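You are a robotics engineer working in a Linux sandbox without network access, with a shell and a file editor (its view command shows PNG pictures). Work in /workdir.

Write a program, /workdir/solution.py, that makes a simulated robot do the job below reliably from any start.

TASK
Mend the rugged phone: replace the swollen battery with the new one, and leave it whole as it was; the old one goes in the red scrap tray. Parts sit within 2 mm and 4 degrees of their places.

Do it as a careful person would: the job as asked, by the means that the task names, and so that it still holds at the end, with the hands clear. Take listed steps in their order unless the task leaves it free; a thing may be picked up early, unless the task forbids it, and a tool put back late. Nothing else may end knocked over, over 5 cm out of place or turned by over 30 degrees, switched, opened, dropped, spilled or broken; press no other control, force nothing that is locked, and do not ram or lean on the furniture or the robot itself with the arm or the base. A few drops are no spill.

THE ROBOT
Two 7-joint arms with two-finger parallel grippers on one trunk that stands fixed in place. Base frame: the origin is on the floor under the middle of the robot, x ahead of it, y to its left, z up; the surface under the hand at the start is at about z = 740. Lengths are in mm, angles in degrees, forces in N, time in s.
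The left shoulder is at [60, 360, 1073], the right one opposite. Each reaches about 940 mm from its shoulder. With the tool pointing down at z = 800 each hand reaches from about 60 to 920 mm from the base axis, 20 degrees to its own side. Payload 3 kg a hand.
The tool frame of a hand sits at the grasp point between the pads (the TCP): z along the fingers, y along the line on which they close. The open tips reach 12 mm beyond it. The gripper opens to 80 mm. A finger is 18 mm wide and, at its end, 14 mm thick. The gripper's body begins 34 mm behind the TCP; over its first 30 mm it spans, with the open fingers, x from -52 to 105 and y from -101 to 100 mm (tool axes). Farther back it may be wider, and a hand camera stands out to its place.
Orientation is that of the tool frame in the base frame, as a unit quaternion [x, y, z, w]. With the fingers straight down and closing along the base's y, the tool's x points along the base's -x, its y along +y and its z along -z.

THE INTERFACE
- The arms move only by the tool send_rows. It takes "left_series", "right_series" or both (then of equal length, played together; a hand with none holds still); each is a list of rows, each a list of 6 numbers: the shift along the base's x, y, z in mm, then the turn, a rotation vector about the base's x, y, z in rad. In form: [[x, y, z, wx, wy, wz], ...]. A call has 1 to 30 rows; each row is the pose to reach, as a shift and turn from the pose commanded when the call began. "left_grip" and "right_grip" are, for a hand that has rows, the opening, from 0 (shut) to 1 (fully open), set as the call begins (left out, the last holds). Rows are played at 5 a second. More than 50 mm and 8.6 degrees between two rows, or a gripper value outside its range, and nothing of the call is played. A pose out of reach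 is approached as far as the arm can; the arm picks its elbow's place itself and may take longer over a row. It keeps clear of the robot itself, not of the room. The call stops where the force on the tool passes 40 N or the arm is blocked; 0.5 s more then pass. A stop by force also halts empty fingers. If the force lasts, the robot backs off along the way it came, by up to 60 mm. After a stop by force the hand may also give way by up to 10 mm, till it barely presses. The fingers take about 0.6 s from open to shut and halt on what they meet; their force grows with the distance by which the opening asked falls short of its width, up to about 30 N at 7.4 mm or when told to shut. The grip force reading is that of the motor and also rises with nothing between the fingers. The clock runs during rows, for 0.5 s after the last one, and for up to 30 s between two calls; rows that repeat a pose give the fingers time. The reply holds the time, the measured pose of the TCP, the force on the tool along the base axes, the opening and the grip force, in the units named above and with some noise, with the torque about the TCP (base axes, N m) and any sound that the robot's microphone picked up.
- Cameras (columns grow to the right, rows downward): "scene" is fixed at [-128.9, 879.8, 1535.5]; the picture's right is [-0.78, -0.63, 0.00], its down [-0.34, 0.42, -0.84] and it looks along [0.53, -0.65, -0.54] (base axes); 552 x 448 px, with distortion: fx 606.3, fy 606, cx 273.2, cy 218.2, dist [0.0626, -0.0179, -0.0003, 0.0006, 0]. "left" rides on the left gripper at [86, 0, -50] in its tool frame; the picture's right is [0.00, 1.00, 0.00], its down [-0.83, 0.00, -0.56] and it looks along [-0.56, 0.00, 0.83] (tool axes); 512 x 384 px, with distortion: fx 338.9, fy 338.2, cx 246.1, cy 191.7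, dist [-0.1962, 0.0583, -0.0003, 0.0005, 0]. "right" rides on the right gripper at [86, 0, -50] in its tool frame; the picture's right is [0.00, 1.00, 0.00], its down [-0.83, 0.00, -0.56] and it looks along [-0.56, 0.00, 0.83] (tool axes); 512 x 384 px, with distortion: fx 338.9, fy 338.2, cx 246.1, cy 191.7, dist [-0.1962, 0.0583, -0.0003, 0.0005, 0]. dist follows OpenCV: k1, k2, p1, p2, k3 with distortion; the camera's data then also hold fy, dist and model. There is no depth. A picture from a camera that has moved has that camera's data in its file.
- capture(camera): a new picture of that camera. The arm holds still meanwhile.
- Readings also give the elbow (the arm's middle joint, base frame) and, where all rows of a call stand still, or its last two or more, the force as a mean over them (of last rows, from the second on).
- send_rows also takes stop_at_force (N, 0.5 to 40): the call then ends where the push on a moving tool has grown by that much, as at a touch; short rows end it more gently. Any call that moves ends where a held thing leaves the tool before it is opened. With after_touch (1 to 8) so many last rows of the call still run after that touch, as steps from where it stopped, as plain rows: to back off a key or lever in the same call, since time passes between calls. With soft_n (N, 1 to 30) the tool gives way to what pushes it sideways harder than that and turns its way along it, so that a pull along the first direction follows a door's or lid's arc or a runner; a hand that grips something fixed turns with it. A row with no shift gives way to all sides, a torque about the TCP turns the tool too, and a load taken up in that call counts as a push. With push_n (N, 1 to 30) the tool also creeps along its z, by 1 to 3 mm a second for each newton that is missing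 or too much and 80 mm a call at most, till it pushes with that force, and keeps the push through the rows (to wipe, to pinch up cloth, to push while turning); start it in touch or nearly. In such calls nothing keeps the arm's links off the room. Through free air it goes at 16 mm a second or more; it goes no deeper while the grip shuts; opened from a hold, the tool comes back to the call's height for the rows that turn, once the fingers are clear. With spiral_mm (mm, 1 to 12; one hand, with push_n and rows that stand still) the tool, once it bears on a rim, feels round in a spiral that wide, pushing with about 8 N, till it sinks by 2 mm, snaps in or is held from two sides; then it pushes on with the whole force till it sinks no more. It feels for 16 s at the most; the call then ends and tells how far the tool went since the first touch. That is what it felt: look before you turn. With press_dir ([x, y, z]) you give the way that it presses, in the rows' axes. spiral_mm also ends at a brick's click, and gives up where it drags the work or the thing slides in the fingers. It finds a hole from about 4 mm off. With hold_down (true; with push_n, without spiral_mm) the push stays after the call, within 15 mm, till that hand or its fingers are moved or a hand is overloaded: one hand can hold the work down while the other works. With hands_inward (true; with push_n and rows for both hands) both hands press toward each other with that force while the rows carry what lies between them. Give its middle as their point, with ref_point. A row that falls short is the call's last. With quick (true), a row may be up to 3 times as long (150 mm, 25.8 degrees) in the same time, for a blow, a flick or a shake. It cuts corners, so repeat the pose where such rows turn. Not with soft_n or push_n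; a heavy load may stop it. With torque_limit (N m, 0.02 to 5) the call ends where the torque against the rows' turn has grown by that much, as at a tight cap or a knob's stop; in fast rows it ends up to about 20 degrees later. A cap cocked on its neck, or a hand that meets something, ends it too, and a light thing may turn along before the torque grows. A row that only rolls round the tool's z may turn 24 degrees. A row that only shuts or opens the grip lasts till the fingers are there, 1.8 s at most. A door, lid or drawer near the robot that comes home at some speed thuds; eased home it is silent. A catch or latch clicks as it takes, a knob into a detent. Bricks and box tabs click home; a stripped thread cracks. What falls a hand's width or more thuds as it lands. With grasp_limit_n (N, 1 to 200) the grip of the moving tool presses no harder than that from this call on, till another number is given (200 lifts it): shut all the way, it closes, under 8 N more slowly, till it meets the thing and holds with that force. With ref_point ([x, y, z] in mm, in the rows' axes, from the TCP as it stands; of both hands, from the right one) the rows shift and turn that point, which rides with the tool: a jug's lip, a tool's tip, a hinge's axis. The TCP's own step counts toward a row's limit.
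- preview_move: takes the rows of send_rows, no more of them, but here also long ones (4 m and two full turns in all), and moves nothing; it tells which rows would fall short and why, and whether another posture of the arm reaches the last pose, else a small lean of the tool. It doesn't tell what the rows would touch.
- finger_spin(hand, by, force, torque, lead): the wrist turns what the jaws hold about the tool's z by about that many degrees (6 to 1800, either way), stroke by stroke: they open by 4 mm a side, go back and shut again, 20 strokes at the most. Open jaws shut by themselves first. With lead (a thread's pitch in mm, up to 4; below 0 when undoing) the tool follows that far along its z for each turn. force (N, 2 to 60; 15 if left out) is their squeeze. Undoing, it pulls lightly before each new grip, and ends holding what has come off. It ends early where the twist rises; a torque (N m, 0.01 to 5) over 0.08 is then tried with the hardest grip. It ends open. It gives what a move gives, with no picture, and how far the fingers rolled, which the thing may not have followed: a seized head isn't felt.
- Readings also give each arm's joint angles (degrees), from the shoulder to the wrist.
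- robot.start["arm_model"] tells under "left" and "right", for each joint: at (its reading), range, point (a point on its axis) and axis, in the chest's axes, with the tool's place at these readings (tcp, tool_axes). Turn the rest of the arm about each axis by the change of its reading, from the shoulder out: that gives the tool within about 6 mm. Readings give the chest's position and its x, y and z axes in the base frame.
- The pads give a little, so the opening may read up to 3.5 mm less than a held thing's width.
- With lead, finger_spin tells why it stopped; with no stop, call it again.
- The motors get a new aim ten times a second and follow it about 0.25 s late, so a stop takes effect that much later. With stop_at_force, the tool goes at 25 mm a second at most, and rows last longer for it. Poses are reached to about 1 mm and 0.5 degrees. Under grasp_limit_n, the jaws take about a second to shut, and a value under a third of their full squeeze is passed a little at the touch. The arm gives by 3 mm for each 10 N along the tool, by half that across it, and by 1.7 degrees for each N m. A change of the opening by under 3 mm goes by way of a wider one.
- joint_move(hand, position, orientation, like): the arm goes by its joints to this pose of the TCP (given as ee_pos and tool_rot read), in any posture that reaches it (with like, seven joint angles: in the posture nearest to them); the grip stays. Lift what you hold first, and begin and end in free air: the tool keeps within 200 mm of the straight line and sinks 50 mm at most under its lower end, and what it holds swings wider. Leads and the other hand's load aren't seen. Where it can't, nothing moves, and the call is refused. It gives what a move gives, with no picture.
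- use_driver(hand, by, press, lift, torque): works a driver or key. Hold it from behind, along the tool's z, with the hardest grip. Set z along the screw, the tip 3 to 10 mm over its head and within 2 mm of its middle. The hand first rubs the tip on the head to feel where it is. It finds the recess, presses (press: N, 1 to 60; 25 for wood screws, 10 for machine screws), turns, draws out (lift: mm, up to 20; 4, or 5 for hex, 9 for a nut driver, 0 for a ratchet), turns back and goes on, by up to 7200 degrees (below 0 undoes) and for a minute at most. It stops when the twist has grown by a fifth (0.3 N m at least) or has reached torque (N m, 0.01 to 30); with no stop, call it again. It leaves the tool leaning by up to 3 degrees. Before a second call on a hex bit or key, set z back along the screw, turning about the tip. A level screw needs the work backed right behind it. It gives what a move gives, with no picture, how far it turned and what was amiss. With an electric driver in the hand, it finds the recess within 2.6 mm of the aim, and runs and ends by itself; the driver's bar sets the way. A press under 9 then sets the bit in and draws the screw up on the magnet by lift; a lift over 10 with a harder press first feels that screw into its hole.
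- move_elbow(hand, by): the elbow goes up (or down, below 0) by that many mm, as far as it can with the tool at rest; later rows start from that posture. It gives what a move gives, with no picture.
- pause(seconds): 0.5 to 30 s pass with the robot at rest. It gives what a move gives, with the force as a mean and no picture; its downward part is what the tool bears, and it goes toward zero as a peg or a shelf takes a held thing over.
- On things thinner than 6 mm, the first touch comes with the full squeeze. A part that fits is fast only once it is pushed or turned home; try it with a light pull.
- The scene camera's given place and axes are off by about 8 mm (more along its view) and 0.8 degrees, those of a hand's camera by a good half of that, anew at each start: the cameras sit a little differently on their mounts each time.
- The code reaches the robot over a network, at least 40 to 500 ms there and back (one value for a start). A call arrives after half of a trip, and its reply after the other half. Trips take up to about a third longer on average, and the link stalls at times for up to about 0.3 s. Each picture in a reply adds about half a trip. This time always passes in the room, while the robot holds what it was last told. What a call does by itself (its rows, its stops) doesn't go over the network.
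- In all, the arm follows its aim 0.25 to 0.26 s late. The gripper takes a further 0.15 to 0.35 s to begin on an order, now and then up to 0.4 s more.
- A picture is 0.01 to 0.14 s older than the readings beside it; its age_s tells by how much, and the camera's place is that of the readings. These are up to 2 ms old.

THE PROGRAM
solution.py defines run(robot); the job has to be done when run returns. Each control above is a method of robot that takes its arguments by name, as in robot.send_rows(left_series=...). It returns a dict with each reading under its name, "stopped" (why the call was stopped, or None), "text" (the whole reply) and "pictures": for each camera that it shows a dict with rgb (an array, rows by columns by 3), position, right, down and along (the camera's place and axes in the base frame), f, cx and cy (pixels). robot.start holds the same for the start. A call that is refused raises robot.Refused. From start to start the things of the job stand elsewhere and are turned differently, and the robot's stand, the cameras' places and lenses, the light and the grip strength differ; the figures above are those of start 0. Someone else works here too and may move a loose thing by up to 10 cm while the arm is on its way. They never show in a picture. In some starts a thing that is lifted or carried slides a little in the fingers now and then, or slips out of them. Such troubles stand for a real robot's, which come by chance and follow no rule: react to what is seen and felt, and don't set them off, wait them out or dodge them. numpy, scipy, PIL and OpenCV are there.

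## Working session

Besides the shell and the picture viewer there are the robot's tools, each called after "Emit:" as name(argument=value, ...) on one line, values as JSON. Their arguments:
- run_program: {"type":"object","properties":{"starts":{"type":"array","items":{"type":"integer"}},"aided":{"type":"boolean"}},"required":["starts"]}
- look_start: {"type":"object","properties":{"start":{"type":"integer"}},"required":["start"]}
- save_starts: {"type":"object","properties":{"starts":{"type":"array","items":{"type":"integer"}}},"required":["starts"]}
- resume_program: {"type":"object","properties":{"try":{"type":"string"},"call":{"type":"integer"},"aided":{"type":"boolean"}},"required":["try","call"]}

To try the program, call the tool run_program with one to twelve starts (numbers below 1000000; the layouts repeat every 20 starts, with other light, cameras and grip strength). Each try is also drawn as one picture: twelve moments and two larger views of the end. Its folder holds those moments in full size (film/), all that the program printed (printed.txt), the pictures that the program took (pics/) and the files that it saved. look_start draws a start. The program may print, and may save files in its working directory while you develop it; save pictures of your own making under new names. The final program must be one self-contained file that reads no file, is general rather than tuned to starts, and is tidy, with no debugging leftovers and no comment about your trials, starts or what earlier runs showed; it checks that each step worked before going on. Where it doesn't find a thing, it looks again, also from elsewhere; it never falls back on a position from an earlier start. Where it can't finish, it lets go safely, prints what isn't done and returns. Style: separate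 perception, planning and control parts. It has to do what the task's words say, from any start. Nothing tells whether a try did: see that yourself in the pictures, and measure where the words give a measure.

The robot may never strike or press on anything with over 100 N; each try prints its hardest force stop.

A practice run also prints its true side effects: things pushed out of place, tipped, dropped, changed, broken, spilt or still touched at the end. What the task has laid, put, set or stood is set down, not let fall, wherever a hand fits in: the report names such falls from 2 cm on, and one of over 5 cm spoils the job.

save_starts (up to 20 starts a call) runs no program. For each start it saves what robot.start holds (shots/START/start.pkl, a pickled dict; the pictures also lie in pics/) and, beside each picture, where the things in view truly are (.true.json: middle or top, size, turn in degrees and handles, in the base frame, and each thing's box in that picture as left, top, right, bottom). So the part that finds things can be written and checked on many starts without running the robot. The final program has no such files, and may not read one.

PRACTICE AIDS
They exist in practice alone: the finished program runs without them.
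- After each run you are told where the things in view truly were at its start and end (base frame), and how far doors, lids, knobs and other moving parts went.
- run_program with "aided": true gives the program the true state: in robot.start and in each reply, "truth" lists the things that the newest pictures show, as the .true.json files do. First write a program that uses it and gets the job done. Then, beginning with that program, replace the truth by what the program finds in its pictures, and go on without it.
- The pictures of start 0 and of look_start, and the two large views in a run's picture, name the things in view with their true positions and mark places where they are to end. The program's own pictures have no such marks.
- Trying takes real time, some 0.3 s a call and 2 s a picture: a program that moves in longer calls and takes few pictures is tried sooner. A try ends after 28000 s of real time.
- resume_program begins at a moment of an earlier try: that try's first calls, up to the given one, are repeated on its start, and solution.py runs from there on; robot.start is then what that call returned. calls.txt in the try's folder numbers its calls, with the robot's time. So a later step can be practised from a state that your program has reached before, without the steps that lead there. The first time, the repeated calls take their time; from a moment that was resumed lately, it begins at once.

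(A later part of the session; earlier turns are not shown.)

View /workdir/my/scenes0.png

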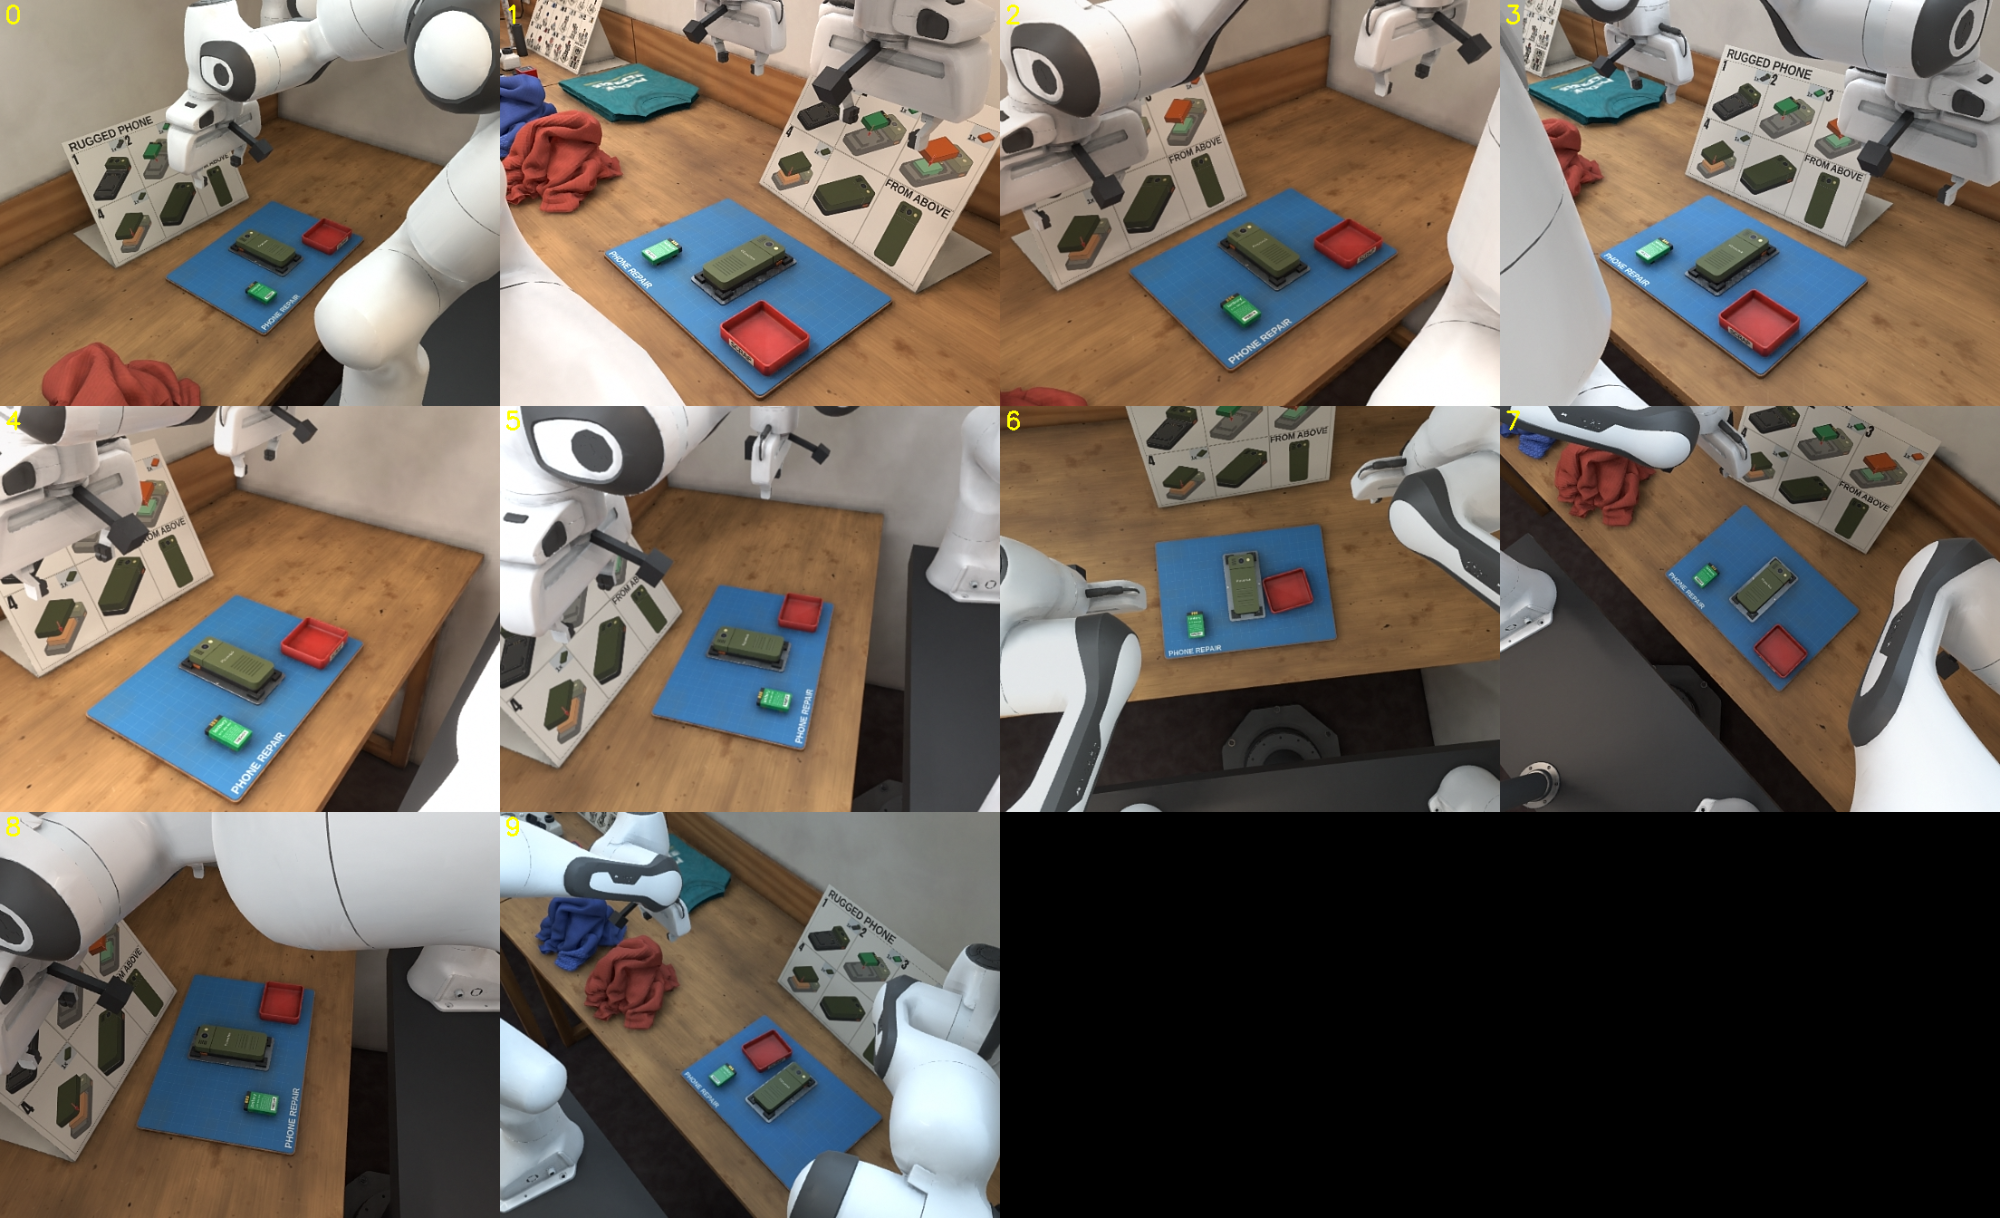

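View /workdir/my/scenes1.png

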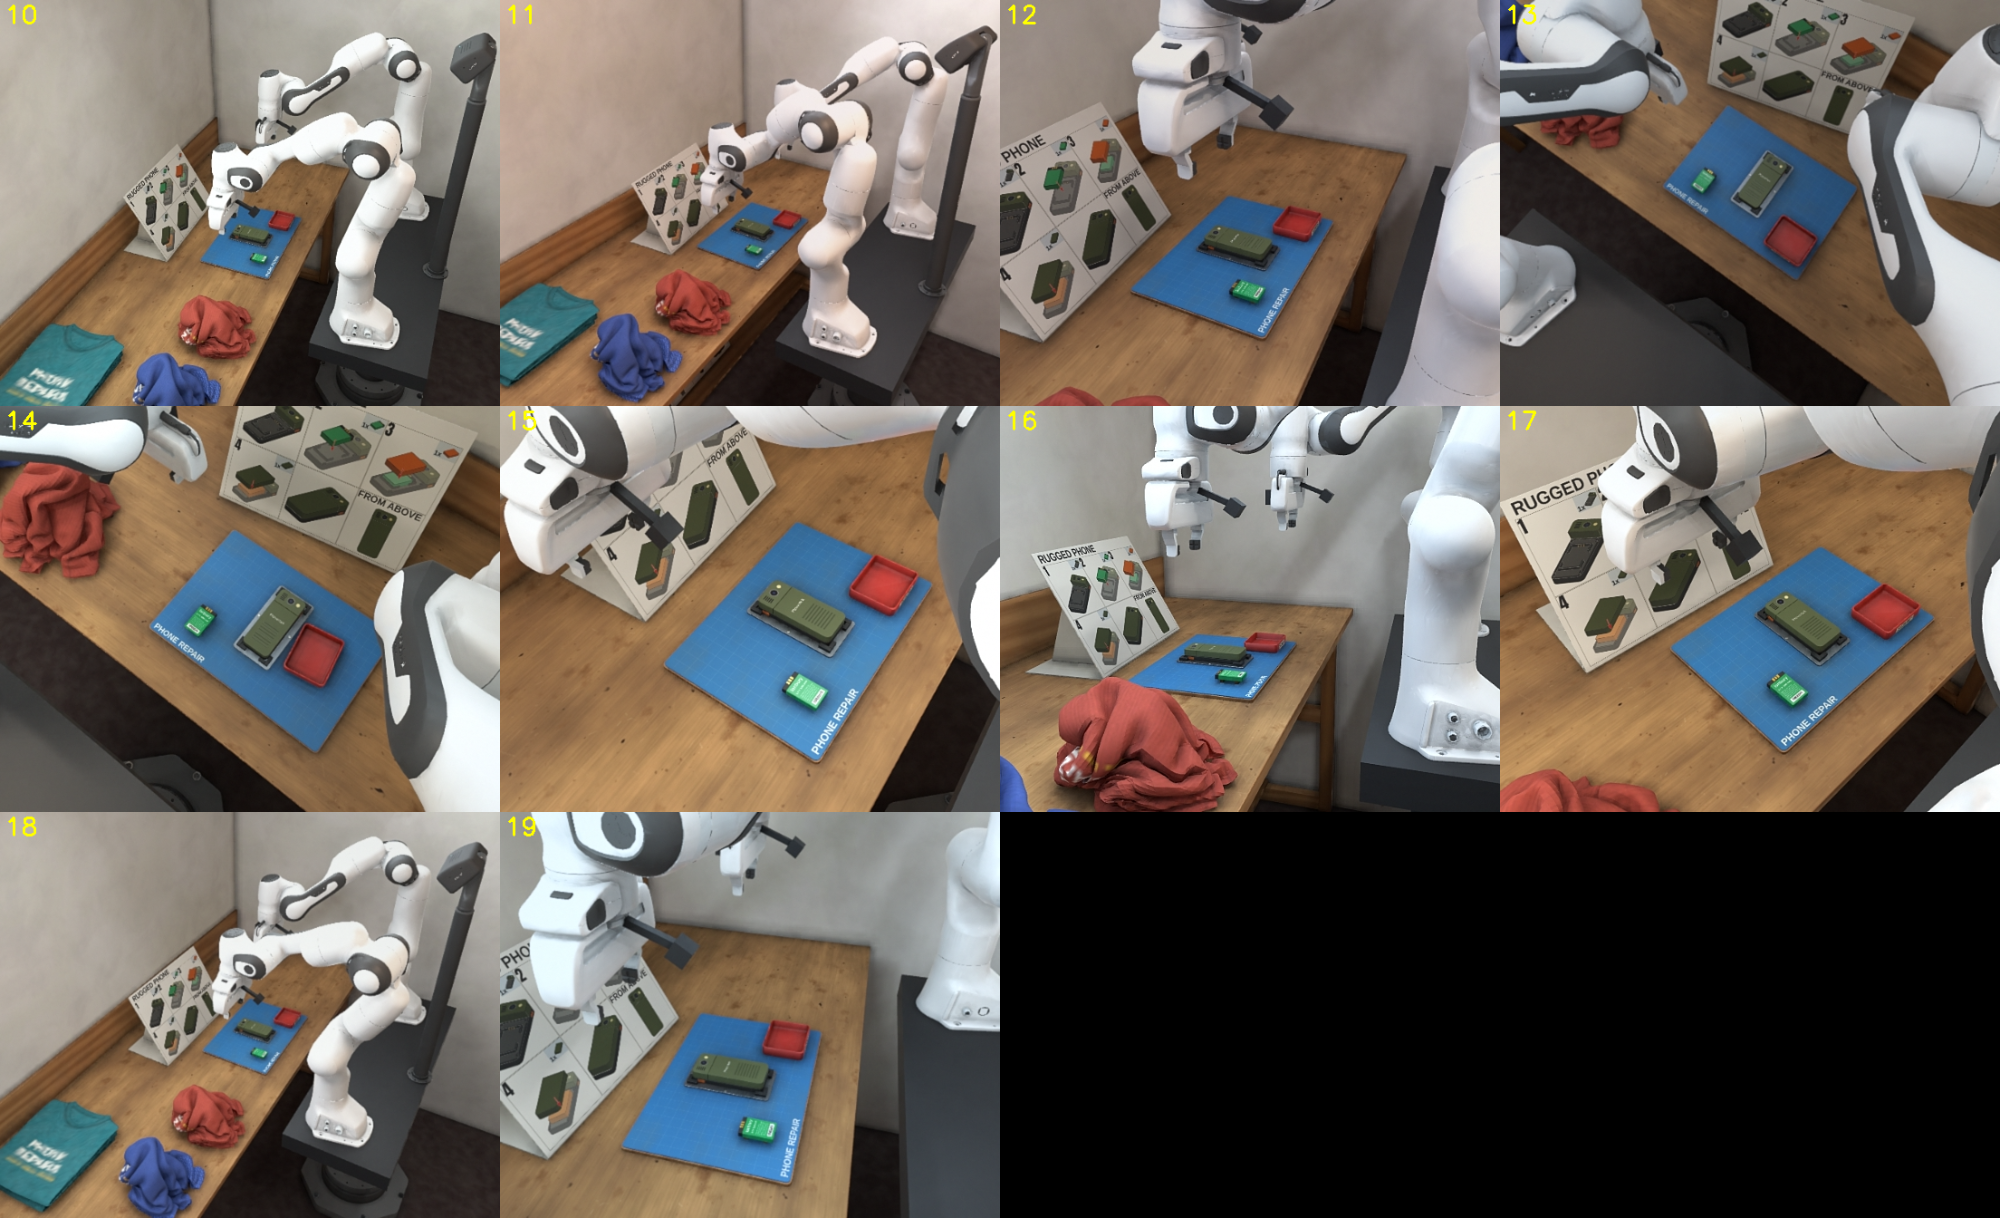

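```bash
cd /workdir; python -c "
import json,pickle
for s in range(20):
    d=pickle.load(open(f'shots/{s}/start.pkl','rb'))
    print('==',s,d['left_ee_pos'],d['right_ee_pos'],d['chest position'], d['pictures']['scene']['position'])
    seen={}
    for c in ['scene','left','right']:
        for t in json.load(open(f'shots/{s}/pics/000_{c}.true.json'))['things']:
            seen[t['name']]=t
    for n,t in sorted(seen.items()):
        if n=='scrap red': continue
        print('   ',n,t.get('centre',t.get('top')),t.get('size'),t.get('yaw'),t.get('foot_top_z'))
"
```

```text
== 0 [446.9, 257.9, 1068.3] [607.5, -141.2, 1075.7] [0.1, -0.2, 1072.9] [-128.9  879.8 1535.5]
    new battery [403.0, 195.0, 762.0] [36.0, 58.0, 9.0] -90.0 [757.0, 766.0]
    phone back cover [467.0, 75.0, 771.0] [58.0, 103.0, 14.0] -90.0 [764.0, 778.0]
    phone repair board [473.0, 75.0, 750.0] [400.0, 280.0, 20.0] -90.0 [740.0, 760.0]
    red scrap tray [401.0, -60.0, 760.0] [100.0, 84.0, 22.0] -90.0 [749.0, 771.0]
    red staff t-shirt [402.0, 581.0, 782.0] None None None
    rugged phone [483.0, 75.0, 766.0] [58.0, 136.0, 25.0] -90.0 [753.0, 778.0]
    rugged phone leaflet [794.0, 95.0, 873.0] [420.0, 193.0, 265.0] -97.0 [740.0, 1005.0]
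== 1 [638.8, 119.6, 1020.9] [510.3, -278.4, 1067.4] [0.1, 0.2, 1072.9] [   3.2 -614.3 1323.3]
    new battery [403.0, 45.0, 762.0] [36.0, 58.0, 9.0] -90.0 [757.0, 766.0]
    phone back cover [467.0, -75.0, 771.0] [58.0, 103.0, 14.0] -90.0 [764.0, 778.0]
    phone repair board [473.0, -75.0, 750.0] [400.0, 280.0, 20.0] -90.0 [740.0, 760.0]
    red scrap tray [401.0, -210.0, 760.0] [100.0, 84.0, 22.0] -90.0 [749.0, 771.0]
    rugged phone [483.0, -75.0, 766.0] [58.0, 136.0, 25.0] -90.0 [753.0, 778.0]
    rugged phone leaflet [773.0, -88.0, 873.0] [420.0, 193.0, 265.0] -97.0 [740.0, 1005.0]
== 2 [551.4, 427.4, 995.9] [409.6, -30.8, 1084.4] [0.0, -0.1, 1072.9] [  -2.8  635.  1388.6]
    new battery [453.0, 245.0, 762.0] [36.0, 58.0, 9.0] -90.0 [757.0, 766.0]
    phone back cover [517.0, 125.0, 771.0] [58.0, 103.0, 14.0] -90.0 [764.0, 778.0]
    phone repair board [523.0, 125.0, 750.0] [400.0, 280.0, 20.0] -90.0 [740.0, 760.0]
    red scrap tray [451.0, -10.0, 760.0] [100.0, 84.0, 22.0] -90.0 [749.0, 771.0]
    red staff t-shirt [452.0, 631.0, 782.0] None None None
    rugged phone [533.0, 125.0, 766.0] [58.0, 136.0, 25.0] -90.0 [753.0, 778.0]
    rugged phone leaflet [796.0, 225.0, 873.0] [420.0, 193.0, 265.0] -89.0 [740.0, 1005.0]
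== 3 [579.3, 220.9, 997.6] [547.4, -315.8, 1035.8] [-0.2, 0.1, 1073.0] [  -4.2 -563.3 1384.6]
    new battery [453.0, 95.0, 762.0] [36.0, 58.0, 9.0] -90.0 [757.0, 766.0]
    phone back cover [517.0, -25.0, 771.0] [58.0, 103.0, 14.0] -90.0 [764.0, 778.0]
    phone repair board [523.0, -25.0, 750.0] [400.0, 280.0, 20.0] -90.0 [740.0, 760.0]
    red scrap tray [451.0, -160.0, 760.0] [100.0, 84.0, 22.0] -90.0 [749.0, 771.0]
    red staff t-shirt [452.0, 481.0, 782.0] None None None
    rugged phone [533.0, -25.0, 766.0] [58.0, 136.0, 25.0] -90.0 [753.0, 778.0]
    rugged phone leaflet [796.0, 74.0, 873.0] [420.0, 193.0, 265.0] -87.0 [740.0, 1005.0]
== 4 [525.6, 209.1, 1045.5] [591.8, -259.0, 1016.5] [-0.0, 0.0, 1073.0] [  78.2  537.  1348.5]
    new battery [403.0, 95.0, 762.0] [36.0, 58.0, 9.0] -90.0 [757.0, 766.0]
    phone back cover [467.0, -25.0, 771.0] [58.0, 103.0, 14.0] -90.0 [764.0, 778.0]
    phone repair board [473.0, -25.0, 750.0] [400.0, 280.0, 20.0] -90.0 [740.0, 760.0]
    red scrap tray [401.0, -160.0, 760.0] [100.0, 84.0, 22.0] -90.0 [749.0, 771.0]
    red staff t-shirt [402.0, 481.0, 782.0] None None None
    rugged phone [483.0, -25.0, 766.0] [58.0, 136.0, 25.0] -90.0 [753.0, 778.0]
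    rugged phone leaflet [812.0, -63.0, 873.0] [420.0, 193.0, 265.0] -96.0 [740.0, 1005.0]
== 5 [591.3, 340.9, 1101.1] [493.9, -186.4, 1022.9] [0.1, -0.1, 1072.9] [ 294.   703.4 1447.3]
    new battery [403.0, 145.0, 762.0] [36.0, 58.0, 9.0] -90.0 [757.0, 766.0]
    phone back cover [467.0, 25.0, 771.0] [58.0, 103.0, 14.0] -90.0 [764.0, 778.0]
    phone repair board [473.0, 25.0, 750.0] [400.0, 280.0, 20.0] -90.0 [740.0, 760.0]
    red scrap tray [401.0, -110.0, 760.0] [100.0, 84.0, 22.0] -90.0 [749.0, 771.0]
    red staff t-shirt [402.0, 531.0, 782.0] None None None
    rugged phone [483.0, 25.0, 766.0] [58.0, 136.0, 25.0] -90.0 [753.0, 778.0]
    rugged phone leaflet [781.0, 138.0, 873.0] [420.0, 193.0, 265.0] -97.0 [740.0, 1005.0]
== 6 [513.8, 325.2, 1059.7] [661.2, -214.3, 1019.8] [0.2, -0.2, 1072.9] [ 410.6   84.9 1716.2]
    new battery [503.0, 195.0, 762.0] [36.0, 58.0, 9.0] -90.0 [757.0, 766.0]
    phone back cover [567.0, 75.0, 771.0] [58.0, 103.0, 14.0] -90.0 [764.0, 778.0]
    phone repair board [573.0, 75.0, 750.0] [400.0, 280.0, 20.0] -90.0 [740.0, 760.0]
    red scrap tray [557.0, -24.0, 760.0] [100.0, 84.0, 22.0] 100.0 [749.0, 771.0]
    red staff t-shirt [502.0, 581.0, 782.0] None None None
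    rugged phone [583.0, 75.0, 766.0] [58.0, 136.0, 25.0] -90.0 [753.0, 778.0]
    rugged phone leaflet [905.0, 54.0, 873.0] [420.0, 193.0, 265.0] -87.0 [740.0, 1005.0]
== 7 [526.0, 188.3, 1021.0] [564.0, -341.8, 1091.1] [0.0, 0.0, 1073.0] [ 233.  -208.2 1713.7]
    new battery [403.0, 95.0, 762.0] [36.0, 58.0, 9.0] -90.0 [757.0, 766.0]
    phone back cover [467.0, -25.0, 771.0] [58.0, 103.0, 14.0] -90.0 [764.0, 778.0]
    phone repair board [473.0, -25.0, 750.0] [400.0, 280.0, 20.0] -90.0 [740.0, 760.0]
    red scrap tray [401.0, -160.0, 760.0] [100.0, 84.0, 22.0] -90.0 [749.0, 771.0]
    red staff t-shirt [402.0, 481.0, 782.0] None None None
    rugged phone [483.0, -25.0, 766.0] [58.0, 136.0, 25.0] -90.0 [753.0, 778.0]
    rugged phone leaflet [779.0, 90.0, 873.0] [420.0, 193.0, 265.0] -77.0 [740.0, 1005.0]
== 8 [635.1, 187.9, 1084.8] [574.1, -295.0, 1034.0] [0.1, 0.1, 1073.1] [ 344.1  502.7 1503.8]
    new battery [403.0, 45.0, 762.0] [36.0, 58.0, 9.0] -90.0 [757.0, 766.0]
    phone back cover [467.0, -75.0, 771.0] [58.0, 103.0, 14.0] -90.0 [764.0, 778.0]
    phone repair board [473.0, -75.0, 750.0] [400.0, 280.0, 20.0] -90.0 [740.0, 760.0]
    red scrap tray [401.0, -210.0, 760.0] [100.0, 84.0, 22.0] -90.0 [749.0, 771.0]
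    rugged phone [483.0, -75.0, 766.0] [58.0, 136.0, 25.0] -90.0 [753.0, 778.0]
    rugged phone leaflet [758.0, -19.0, 873.0] [420.0, 193.0, 265.0] -97.0 [740.0, 1005.0]
== 9 [490.7, 498.6, 1042.6] [670.6, -126.5, 1015.6] [-0.1, 0.0, 1073.0] [  19.9 -324.2 1871.6]
    new battery [453.0, 245.0, 762.0] [36.0, 58.0, 9.0] -90.0 [757.0, 766.0]
    phone back cover [517.0, 125.0, 771.0] [58.0, 103.0, 14.0] -90.0 [764.0, 778.0]
    phone repair board [523.0, 125.0, 750.0] [400.0, 280.0, 20.0] -90.0 [740.0, 760.0]
    red scrap tray [580.0, 228.0, 760.0] [100.0, 84.0, 22.0] -8.0 [749.0, 771.0]
    red staff t-shirt [452.0, 631.0, 782.0] None None None
    rugged phone [533.0, 125.0, 766.0] [58.0, 136.0, 25.0] -90.0 [753.0, 778.0]
    rugged phone leaflet [848.0, 173.0, 873.0] [420.0, 193.0, 265.0] -94.0 [740.0, 1005.0]
== 10 [499.6, 347.4, 1025.7] [540.3, -141.8, 1070.6] [0.2, -0.0, 1073.1] [-132.9 1648.  2120.2]
    new battery [453.0, 195.0, 762.0] [36.0, 58.0, 9.0] -90.0 [757.0, 766.0]
    phone back cover [517.0, 75.0, 771.0] [58.0, 103.0, 14.0] -90.0 [764.0, 778.0]
    phone repair board [523.0, 75.0, 750.0] [400.0, 280.0, 20.0] -90.0 [740.0, 760.0]
    red scrap tray [451.0, -60.0, 760.0] [100.0, 84.0, 22.0] -90.0 [749.0, 771.0]
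    red staff t-shirt [452.0, 581.0, 782.0] None None None
    rugged phone [533.0, 75.0, 766.0] [58.0, 136.0, 25.0] -90.0 [753.0, 778.0]
== 11 [501.0, 259.9, 1000.7] [514.9, -186.8, 1020.2] [-0.1, -0.2, 1073.1] [-427.1 1591.  1923.7]
    new battery [453.0, 145.0, 762.0] [36.0, 58.0, 9.0] -90.0 [757.0, 766.0]
    phone back cover [517.0, 25.0, 771.0] [58.0, 103.0, 14.0] -90.0 [764.0, 778.0]
    phone repair board [523.0, 25.0, 750.0] [400.0, 280.0, 20.0] -90.0 [740.0, 760.0]
    red scrap tray [451.0, -110.0, 760.0] [100.0, 84.0, 22.0] -90.0 [749.0, 771.0]
    red staff t-shirt [452.0, 531.0, 782.0] None None None
    rugged phone [533.0, 25.0, 766.0] [58.0, 136.0, 25.0] -90.0 [753.0, 778.0]
    rugged phone leaflet [819.0, 108.0, 873.0] [420.0, 193.0, 265.0] -86.0 [740.0, 1005.0]
== 12 [395.4, 373.9, 1093.6] [613.9, -25.5, 1089.4] [-0.0, -0.1, 1073.0] [ 125.1  823.5 1335.2]
    new battery [403.0, 245.0, 762.0] [36.0, 58.0, 9.0] -90.0 [757.0, 766.0]
    phone back cover [467.0, 125.0, 771.0] [58.0, 103.0, 14.0] -90.0 [764.0, 778.0]
    phone repair board [473.0, 125.0, 750.0] [400.0, 280.0, 20.0] -90.0 [740.0, 760.0]
    red scrap tray [401.0, -10.0, 760.0] [100.0, 84.0, 22.0] -90.0 [749.0, 771.0]
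    red staff t-shirt [402.0, 631.0, 782.0] None None None
    rugged phone [483.0, 125.0, 766.0] [58.0, 136.0, 25.0] -90.0 [753.0, 778.0]
    rugged phone leaflet [773.0, 280.0, 873.0] [420.0, 193.0, 265.0] -86.0 [740.0, 1005.0]
== 13 [490.5, 335.5, 1006.4] [608.9, -139.8, 1068.0] [-0.0, -0.0, 1073.0] [ 252.3  -69.5 1679.9]
    new battery [453.0, 195.0, 762.0] [36.0, 58.0, 9.0] -90.0 [757.0, 766.0]
    phone back cover [517.0, 75.0, 771.0] [58.0, 103.0, 14.0] -90.0 [764.0, 778.0]
    phone repair board [523.0, 75.0, 750.0] [400.0, 280.0, 20.0] -90.0 [740.0, 760.0]
    red scrap tray [451.0, -60.0, 760.0] [100.0, 84.0, 22.0] -90.0 [749.0, 771.0]
    red staff t-shirt [452.0, 581.0, 782.0] None None None
    rugged phone [533.0, 75.0, 766.0] [58.0, 136.0, 25.0] -90.0 [753.0, 778.0]
    rugged phone leaflet [824.0, 175.0, 873.0] [420.0, 193.0, 265.0] -77.0 [740.0, 1005.0]
== 14 [556.4, 244.2, 1026.7] [587.9, -278.3, 995.5] [0.1, 0.1, 1072.9] [ 236.  -172.7 1661.4]
    new battery [453.0, 95.0, 762.0] [36.0, 58.0, 9.0] -90.0 [757.0, 766.0]
    phone back cover [517.0, -25.0, 771.0] [58.0, 103.0, 14.0] -90.0 [764.0, 778.0]
    phone repair board [523.0, -25.0, 750.0] [400.0, 280.0, 20.0] -90.0 [740.0, 760.0]
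    red scrap tray [528.0, -120.0, 760.0] [100.0, 84.0, 22.0] -171.0 [749.0, 771.0]
    red staff t-shirt [452.0, 481.0, 782.0] None None None
    rugged phone [533.0, -25.0, 766.0] [58.0, 136.0, 25.0] -90.0 [753.0, 778.0]
    rugged phone leaflet [840.0, 62.0, 873.0] [420.0, 193.0, 265.0] -81.0 [740.0, 1005.0]
== 15 [633.3, 244.2, 1016.6] [582.1, -273.8, 1020.7] [-0.1, -0.1, 1072.9] [ 242.9  533.6 1479.3]
    new battery [403.0, 145.0, 762.0] [36.0, 58.0, 9.0] -90.0 [757.0, 766.0]
    phone back cover [467.0, 25.0, 771.0] [58.0, 103.0, 14.0] -90.0 [764.0, 778.0]
    phone repair board [473.0, 25.0, 750.0] [400.0, 280.0, 20.0] -90.0 [740.0, 760.0]
    red scrap tray [401.0, -110.0, 760.0] [100.0, 84.0, 22.0] -90.0 [749.0, 771.0]
    rugged phone [483.0, 25.0, 766.0] [58.0, 136.0, 25.0] -90.0 [753.0, 778.0]
    rugged phone leaflet [794.0, -32.0, 873.0] [420.0, 193.0, 265.0] -88.0 [740.0, 1005.0]
== 16 [485.3, 387.0, 1044.2] [407.0, -52.7, 1051.9] [0.1, 0.0, 1073.0] [  99.3 1251.  1149.1]
    new battery [453.0, 245.0, 762.0] [36.0, 58.0, 9.0] -90.0 [757.0, 766.0]
    phone back cover [517.0, 125.0, 771.0] [58.0, 103.0, 14.0] -90.0 [764.0, 778.0]
    phone repair board [523.0, 125.0, 750.0] [400.0, 280.0, 20.0] -90.0 [740.0, 760.0]
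    red scrap tray [451.0, -10.0, 760.0] [100.0, 84.0, 22.0] -90.0 [749.0, 771.0]
    red staff t-shirt [452.0, 631.0, 782.0] None None None
    rugged phone [533.0, 125.0, 766.0] [58.0, 136.0, 25.0] -90.0 [753.0, 778.0]
== 17 [489.4, 244.8, 1051.4] [573.4, -206.4, 1095.3] [0.0, -0.1, 1073.0] [  76.2  546.3 1500.5]
    new battery [403.0, 145.0, 762.0] [36.0, 58.0, 9.0] -90.0 [757.0, 766.0]
    phone back cover [467.0, 25.0, 771.0] [58.0, 103.0, 14.0] -90.0 [764.0, 778.0]
    phone repair board [473.0, 25.0, 750.0] [400.0, 280.0, 20.0] -90.0 [740.0, 760.0]
    red scrap tray [401.0, -110.0, 760.0] [100.0, 84.0, 22.0] -90.0 [749.0, 771.0]
    red staff t-shirt [402.0, 531.0, 782.0] None None None
    rugged phone [483.0, 25.0, 766.0] [58.0, 136.0, 25.0] -90.0 [753.0, 778.0]
    rugged phone leaflet [748.0, 141.0, 873.0] [420.0, 193.0, 265.0] -93.0 [740.0, 1005.0]
== 18 [432.6, 334.0, 1061.9] [536.8, -132.2, 1038.5] [-0.1, 0.0, 1073.0] [-300.4 1615.3 2160.5]
    new battery [403.0, 195.0, 762.0] [36.0, 58.0, 9.0] -90.0 [757.0, 766.0]
    phone back cover [467.0, 75.0, 771.0] [58.0, 103.0, 14.0] -90.0 [764.0, 778.0]
    phone repair board [473.0, 75.0, 750.0] [400.0, 280.0, 20.0] -90.0 [740.0, 760.0]
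    red scrap tray [401.0, -60.0, 760.0] [100.0, 84.0, 22.0] -90.0 [749.0, 771.0]
    red staff t-shirt [402.0, 581.0, 782.0] None None None
    rugged phone [483.0, 75.0, 766.0] [58.0, 136.0, 25.0] -90.0 [753.0, 778.0]
    rugged phone leaflet [772.0, 192.0, 873.0] [420.0, 193.0, 265.0] -91.0 [740.0, 1005.0]
== 19 [565.3, 243.4, 1061.2] [511.9, -182.6, 1065.3] [-0.0, -0.0, 1072.9] [ 285.5  685.2 1367.9]
    new battery [403.0, 145.0, 762.0] [36.0, 58.0, 9.0] -90.0 [757.0, 766.0]
    phone back cover [467.0, 25.0, 771.0] [58.0, 103.0, 14.0] -90.0 [764.0, 778.0]
    phone repair board [473.0, 25.0, 750.0] [400.0, 280.0, 20.0] -90.0 [740.0, 760.0]
    red scrap tray [401.0, -110.0, 760.0] [100.0, 84.0, 22.0] -90.0 [749.0, 771.0]
    red staff t-shirt [402.0, 531.0, 782.0] None None None
    rugged phone [483.0, 25.0, 766.0] [58.0, 136.0, 25.0] -90.0 [753.0, 778.0]
    rugged phone leaflet [778.0, 48.0, 873.0] [420.0, 193.0, 265.0] -98.0 [740.0, 1005.0]
```

```bash
cd /workdir; cat > lib0.py <<'EOF'
import numpy as np, cv2, json
from scipy.spatial.transform import Rotation as Rot

DOWN = Rot.from_quat([0, 1, 0, 0])
def orient(yaw=0, pitch=0, roll=0):
    """tool down, turned by yaw about base z, after pitch about base y, roll about base x"""
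    return Rot.from_euler('z', yaw, degrees=True) * Rot.from_euler('y', pitch, degrees=True) * Rot.from_euler('x', roll, degrees=True) * DOWN

class Arm:
    def __init__(s, robot, hand):
        s.r, s.h = robot, hand
        s.last = robot.start
        s.sync()
    def sync(s):
        s.p = np.array(s.last[s.h + '_ee_pos'], float)
        s.R = Rot.from_quat(s.last[s.h + '_tool_rot'])
    @property
    def pos(s): return np.array(s.last[s.h + '_ee_pos'], float)
    @property
    def rot(s): return Rot.from_quat(s.last[s.h + '_tool_rot'])
    @property
    def force(s): return np.array(s.last[s.h + '_force'], float)
    @property
    def width(s): return s.last[s.h + '_grip_width']
    def log(s, tag=''):
        l = s.last; h = s.h
        e = (s.rot * DOWN.inv()).as_euler('xyz', degrees=True)
        print(f"{tag:14s} t={l['time_s']:.1f} cmd={np.round(s.p,1)} pos={l[h+'_ee_pos']} rpy={np.round(e,1)} F={l[h+'_force']} T={l[h+'_torque']} w={l[h+'_grip_width']} gf={l[h+'_grasp_force']} stop={l['stopped']} snd={[ (k,v) for k,v in l.items() if 'sound' in k or 'hear' in k]}")
    def go(s, p=None, R=None, step=40, turn=8, grip=None, hold=0, tag='', **kw):
        p = s.p if p is None else np.array(p, float)
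        R = s.R if R is None else R
        d = p - s.p; w = (R * s.R.inv()).as_rotvec()
        n = max(1, int(np.ceil(np.linalg.norm(d) / step)), int(np.ceil(np.degrees(np.linalg.norm(w)) / turn)))
        if n + hold > 30:
            s.go(s.p + d / 2, Rot.from_rotvec(w / 2) * s.R, step, turn, grip, 0, tag, **kw)
            if s.last['stopped']: return s.last
            return s.go(p, R, step, turn, grip, hold, tag, **kw)
        rows = [list(d * k / n) + list(w * k / n) for k in range(1, n + 1)]
        rows += [rows[-1]] * hold
        a = {s.h + '_series': [[float(x) for x in r] for r in rows]}
        if grip is not None: a[s.h + '_grip'] = float(grip) / 80
        s.last = s.r.send_rows(**a, **kw)
        if s.last['stopped']: s.sync()
        else: s.p, s.R = p, R
        s.log(tag)
        return s.last
    def look(s, target, dist, R, tag=''):
        """put the camera at dist from the target, looking at it"""
        along = R.apply([-0.56, 0, 0.83]); along /= np.linalg.norm(along)
        cam = np.array(target, float) - along * dist
        s.go(cam - R.apply([86, 0, -50]), R, hold=1, tag=tag)
        return s.snap()
    def snap(s):
        s.last = s.r.capture(camera=s.h)
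        return s.last['pictures'][s.h]
EOF
cat > exp1.py <<'EOF'
def run(robot):
    L = Arm(robot, 'left'); Rr = Arm(robot, 'right')
    Rr.go([450,-350,1080])
    print(Rr.last['text']); print(Rr.last.keys(), Rr.last['pictures'].keys())
    ph = np.array([483,75,778.])
    # leaflet
    L.go([450,150,1000])
    for dy,dz in ((130,50),(0,50),(-120,50),(130,-50),(0,-50),(-120,-50)):
        L.look(np.array([770+dz*0.4,95+dy,873+dz]), 260, orient(0,-25))
    print(L.last['text']); print(L.last.keys(), L.last['pictures'].keys())
    L.go([480,75,950], orient())
    L.look(ph, 400, orient(0,25))
    L.look(ph, 200, orient(0,34))
    L.look(ph, 170, orient(0,0))
    L.look(ph, 170, orient(90,0))
    L.look(ph, 170, orient(90,-15))
    L.look(ph, 170, orient(-90,0))
    L.look(ph, 170, orient(-90,-15))
    L.look(ph, 200, orient(0,0))
    L.look([403,195,766], 170, orient(0,0))
    L.look([403,195,766], 170, orient(0,34))
    L.look([403,195,766], 170, orient(-90,-10))
    L.go([450,195,1000], orient())
EOF
cat lib0.py exp1.py > solution.py
```

```text
(no output)
```

Emit:
run_program(starts=[0], aided=true)

```text
start 0: the program ran to its end; ended at 55 s after 38 calls; force stops 0; side effects: none; picture: runs/003_start0/film.png
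truly, at the start (base frame, mm): new battery middle [403.0, 195.0, 762.0], turned -90.0 degrees; phone back cover middle [467.0, 75.0, 771.0], turned -90.0 degrees; scrap red top [401.0, -60.0, 753.0], turned -90.0 degrees; rugged phone middle [483.0, 75.0, 766.0], turned -90.0 degrees; phone repair board middle [473.0, 75.0, 750.0], turned -90.0 degrees; red scrap tray middle [401.0, -60.0, 760.0], turned -90.0 degrees; rugged phone leaflet middle [794.0, 95.0, 873.0], turned -97.0 degrees; red staff t-shirt middle [402.0, 581.0, 782.0]
truly, at the end (base frame, mm): new battery middle [403.0, 195.0, 762.0], turned -90.0 degrees; phone back cover middle [467.0, 75.0, 771.0], turned -90.0 degrees; scrap red top [401.0, -60.0, 753.0], turned -90.0 degrees; rugged phone middle [483.0, 75.0, 766.0], turned -90.0 degrees; phone repair board middle [473.0, 75.0, 750.0], turned -90.0 degrees; red scrap tray middle [401.0, -60.0, 760.0], turned -90.0 degrees; rugged phone leaflet middle [794.0, 95.0, 873.0], turned -97.0 degrees; red staff t-shirt middle [402.0, 581.0, 782.0]
-25.   -0.2] F=[0.1, -0.1, 0.2] T=[0.01, -0.02, 0.0] w=80.0 gf=0.0 stop=None snd=[]
               t=17.0 cmd=[626.2 -25.  947.9] pos=[626.2, -26.1, 948.3] rpy=[  0.1 -25.   -0.2] F=[0.4, -0.4, 0.6] T=[-0.01, 0.0, -0.01] w=80.0 gf=0.0 stop=None snd=[]
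taken
dict_keys(['stopped', 'text', 'taken', 'truth', 'pictures']) dict_keys(['left'])
               t=19.1 cmd=[480.  75. 950.] pos=[478.6, 75.5, 949.2] rpy=[-0.1 -0.2 -0.2] F=[0.3, 0.3, -0.8] T=[-0.03, 0.01, -0.01] w=80.0 gf=0.1 stop=None snd=[]
               t=20.9 cmd=[ 477.2   75.  1091.4] pos=[476.8, 74.6, 1091.2] rpy=[-0.2 25.  -0.3] F=[-0.6, 0.3, -0.1] T=[0.0, -0.02, -0.01] w=80.0 gf=0.0 stop=None snd=[]
               t=23.5 cmd=[526.3  75.  888.5] pos=[525.9, 75.4, 888.7] rpy=[ 0.1 34.1 -0.2] F=[-0.6, 0.1, 0.5] T=[-0.01, -0.01, 0.01] w=80.0 gf=0.1 stop=None snd=[]
               t=25.8 cmd=[473.9  75.  868.9] pos=[474.2, 75.7, 868.8] rpy=[-0.2  0.1  0.2] F=[0.2, 0.6, -0.2] T=[-0.01, 0.03, -0.02] w=80.0 gf=0.0 stop=None snd=[]
               t=29.6 cmd=[483.   65.9 868.9] pos=[482.9, 65.7, 868.9] rpy=[ 0.1 -0.2 90.2] F=[0.1, -0.4, -1.0] T=[-0.04, -0.01, -0.02] w=80.0 gf=0.0 stop=None snd=[]
               t=31.4 cmd=[483.   42.7 863.5] pos=[483.0, 42.5, 863.3] rpy=[  0.1 -15.   89.8] F=[-0.3, 0.0, -0.7] T=[0.0, -0.01, 0.01] w=80.0 gf=0.0 stop=None snd=[]
               t=37.4 cmd=[483.   84.1 868.9] pos=[483.2, 84.9, 868.7] rpy=[  0.   -0.2 -90.2] F=[-0.1, 0.1, -0.1] T=[-0.04, 0.03, -0.01] w=80.0 gf=0.0 stop=None snd=[]
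               t=39.1 cmd=[483.  107.3 863.5] pos=[482.5, 107.4, 863.0] rpy=[ -0.2 -15.1 -89.9] F=[-0.5, -1.0, 0.5] T=[-0.01, 0.02, 0.03] w=80.0 gf=0.0 stop=None snd=[]
               t=42.8 cmd=[457.1  75.  893.8] pos=[457.2, 74.9, 893.4] rpy=[ 0.1 -0.   0.1] F=[-1.3, -0.1, 0.0] T=[-0.04, -0.01, -0.01] w=80.0 gf=0.0 stop=None snd=[]
               t=45.0 cmd=[393.9 195.  856.9] pos=[393.5, 195.2, 856.9] rpy=[0.  0.  0.1] F=[0.6, -0.3, 1.0] T=[0.0, -0.01, 0.01] w=80.0 gf=0.1 stop=None snd=[]
               t=47.5 cmd=[446.3 195.  846.5] pos=[445.9, 195.1, 845.7] rpy=[-0.3 33.9 -0.1] F=[-0.3, 0.0, 0.1] T=[-0.03, -0.03, 0.02] w=80.0 gf=0.0 stop=None snd=[]
               t=51.5 cmd=[403.  219.7 854. ] pos=[402.5, 220.0, 853.8] rpy=[  0.1 -10.  -89.9] F=[0.6, 0.5, 0.3] T=[0.04, -0.01, -0.03] w=80.0 gf=0.0 stop=None snd=[]
               t=55.0 cmd=[ 450.  195. 1000.] pos=[449.7, 195.0, 1000.2] rpy=[ 0.1 -0.   0.1] F=[0.4, -0.3, -0.7] T=[0.0, 0.02, -0.03] w=80.0 gf=0.1 stop=None snd=[]
```

```bash
cd /workdir; ls runs/003_start0 runs/003_start0/pics; head -c 3000 runs/003_start0/printed.txt; cat > mont.py <<'EOF'
import sys, cv2, numpy as np
def mont(files, out, cols=3, scale=1.0, crop=None):
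    ims=[]
    for f in files:
        im=cv2.imread(f)
        if crop: im=im[crop[1]:crop[3],crop[0]:crop[2]]
        im=cv2.resize(im,None,fx=scale,fy=scale,interpolation=cv2.INTER_CUBIC)
        cv2.putText(im,f.split('/')[-1][:-4]+' '+f.split('/')[1],(4,14),0,0.45,(0,255,255),1)
        ims.append(im)
    h=max(i.shape[0] for i in ims); w=max(i.shape[1] for i in ims)
    ims=[cv2.copyMakeBorder(i,0,h-i.shape[0],0,w-i.shape[1],0) for i in ims]
    while len(ims)%cols: ims.append(np.zeros_like(ims[0]))
    cv2.imwrite(out,np.vstack([np.hstack(ims[i:i+cols]) for i in range(0,len(ims),cols)]))
if __name__=='__main__':
    mont(sys.argv[4:],sys.argv[1],int(sys.argv[2]),float(sys.argv[3]))
EOF
```

```text
runs/003_start0:
calls.txt
film
film.png
pics
printed.txt
solution.py

runs/003_start0/pics:
000_left.json
000_left.png
000_right.json
000_right.png
000_scene.json
000_scene.png
005_left.json
005_left.png
007_left.json
007_left.png
009_left.json
009_left.png
012_left.json
012_left.png
014_left.json
014_left.png
016_left.json
016_left.png
020_left.json
020_left.png
022_left.json
022_left.png
025_left.json
025_left.png
027_left.json
027_left.png
030_left.json
030_left.png
033_left.json
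033_left.png
035_left.json
035_left.png
038_left.json
038_left.png
040_left.json
040_left.png
042_left.json
042_left.png
045_left.json
045_left.png
               t=2.1 cmd=[ 450. -350. 1080.] pos=[449.5, -350.6, 1078.4] rpy=[ 0.2 -0.1 -0. ] F=[0.1, 0.9, 0.5] T=[-0.03, 0.03, 0.03] w=79.9 gf=0.0 stop=None snd=[]
time_s: 2.1
left_ee_pos: [447.2, 257.9, 1068.0]
left_tool_rot: [0.0, 1.0, 0.0, 0.0]
left_force: [0.1, 0.0, 0.0]
left_torque: [-0.02, 0.02, 0.0]
left_grip_width: 80.0
left_grasp_force: 0.0
left_joint angles: [6.1, -25.9, 8.2, 145.3, 4.1, 60.5, 11.4]
left_elbow: [-4.1, 355.5, 1391.8]
right_ee_pos: [449.5, -350.6, 1078.4]
right_tool_rot: [0.0, 1.0, 0.002, 0.001]
right_force: [0.1, 0.9, 0.5]
right_torque: [-0.03, 0.03, 0.03]
right_grip_width: 79.9
right_grasp_force: 0.0
right_joint angles: [7.2, -28.5, -5.4, 146.0, -2.7, 62.3, 3.6]
right_elbow: [-16.4, -375.6, 1390.0]
right joints allow a turn about the tool's z of: [170.0, -260.0]
chest position: [0.3, -0.1, 1072.9]
chest axes: [[1.0, -0.0001, -0.0002], [0.0001, 1.0, -0.0001], [0.0002, 0.0001, 1.0]]
dict_keys(['stopped', 'text', 'time_s', 'left_ee_pos', 'left_tool_rot', 'left_force', 'left_torque', 'left_grip_width', 'left_grasp_force', 'left_joint angles', 'left_elbow', 'right_ee_pos', 'right_tool_rot', 'right_force', 'right_torque', 'right_grip_width', 'right_grasp_force', 'right_joint angles', 'right_elbow', "right joints allow a turn about the tool's z of", 'chest position', 'chest axes', 'truth', 'pictures']) dict_keys([])
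               t=3.6 cmd=[ 450.  150. 1000.] pos=[449.1, 149.4, 1000.5] rpy=[0.2 0.  0. ] F=[-0.1, 0.6, 0.2] T=[0.0, 0.0, -0.02] w=80.0 gf=0.1 stop=None snd=[]
               t=5.8 cmd=[ 666.2  225.  1047.9] pos=[666.3, 224.2, 1048.0] rpy=[  0.1 -25.1  -0.2] F=[0.5, -0.5, 0.9] T=[-0.01, 0.0, -0.02] w=80.0 gf=0.1 stop=None snd=[]
               t=8.1 cmd=[ 666.2   95.  1047.9] pos=[665.9, 95.0, 1047.5] rpy=[  0.1 -25.1  -0.2] F=[1.1, 0.0, -0.2] T=[-0.01, 0.0, 0.0] w=80.0 gf=0.2 stop=None snd=[]
               t=10.1 cmd=[ 666.2  -25.  1047.9] pos=[666.5, -23.5, 1047.7] rpy=[  0.  -25.   -0.1] F=[-0.5, 0.1, 0.1] T=[0.02, -0.02, -0.01] w=80.0 gf=0.0 stop=None snd=[]
               t=12.8 cmd=[626.2 225.  947.9] pos=[625.7, 226.3, 948.1] rpy=[  0.1 -25.   -0.2] F=[-0.2, 0.1, -0.5] T=[0.03, -0.01, 0.0] w=80.0 gf=0.1 stop=None snd=[]
               t=14.9 cmd=[626.2  95.  947.9] pos=[625.9, 94.3, 947.9] rpy=[  0.2 -25.   -0.2] F=[0.1, -0.1, 0.2] T=[0.01, -0.02, 0.0] w=80.0 gf=0.0 stop=None snd=[]
               t=17.0 cmd=[626.2 -25.  947.9] pos=[626.2, -26.1, 948.3] rpy=[  0.1 -25.   -0.2] F=[0.4, -0.4, 0.6] T=[-0.01, 0.0, -0.01] w=80.0 gf=0.0 stop=None snd=[]
taken
dict_keys(['stopped', 'text', 'taken', 'truth', 'pictures']) dict_keys(['left'])
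               t=19.1 cmd=[480.  75. 950.] pos=[478.6, 75.5, 949.2] rpy=[-0.1 -0.2 -0.2] F=[0.3, 0.3, -0.8] T=[-0.03, 0.01, -0.01] w=80.0 gf=0.1 stop=None snd=[]
               t=20.9 cmd=[ 477.2   75.  1091.4] pos=[476.8, 74.6, 1091.2] rpy=[-0.2 25.  -0.3] F=[-0.6, 0.3, -0.1] T=[0.0, -0.02, -0.01] w=80.0 gf=0.0 stop=None snd=[]
               t=23.5 cmd=[526.3  75.  888.5] pos
```

```bash
cd /workdir; python - <<'EOF'
import cv2, numpy as np
P='runs/003_start0/pics/'
ims=[cv2.resize(cv2.imread(P+f'{n:03d}_left.png')[::-1,::-1],None,fx=1.3,fy=1.3,interpolation=cv2.INTER_CUBIC) for n in (5,7,9,12,14,16)]
cv2.imwrite('my/leaf.png',np.vstack([np.hstack(ims[:3]),np.hstack(ims[3:])]))
ims=[cv2.resize(cv2.imread(P+f'{n:03d}_left.png')[::-1,::-1],None,fx=1.3,fy=1.3,interpolation=cv2.INTER_CUBIC) for n in (20,22,25,27,30,33,35,38,40,42,45,45)]
cv2.imwrite('my/ph1.png',np.vstack([np.hstack(ims[:3]),np.hstack(ims[3:6])]))
cv2.imwrite('my/ph2.png',np.vstack([np.hstack(ims[6:9]),np.hstack(ims[9:])]))
EOF
```

```text
(no output)
```

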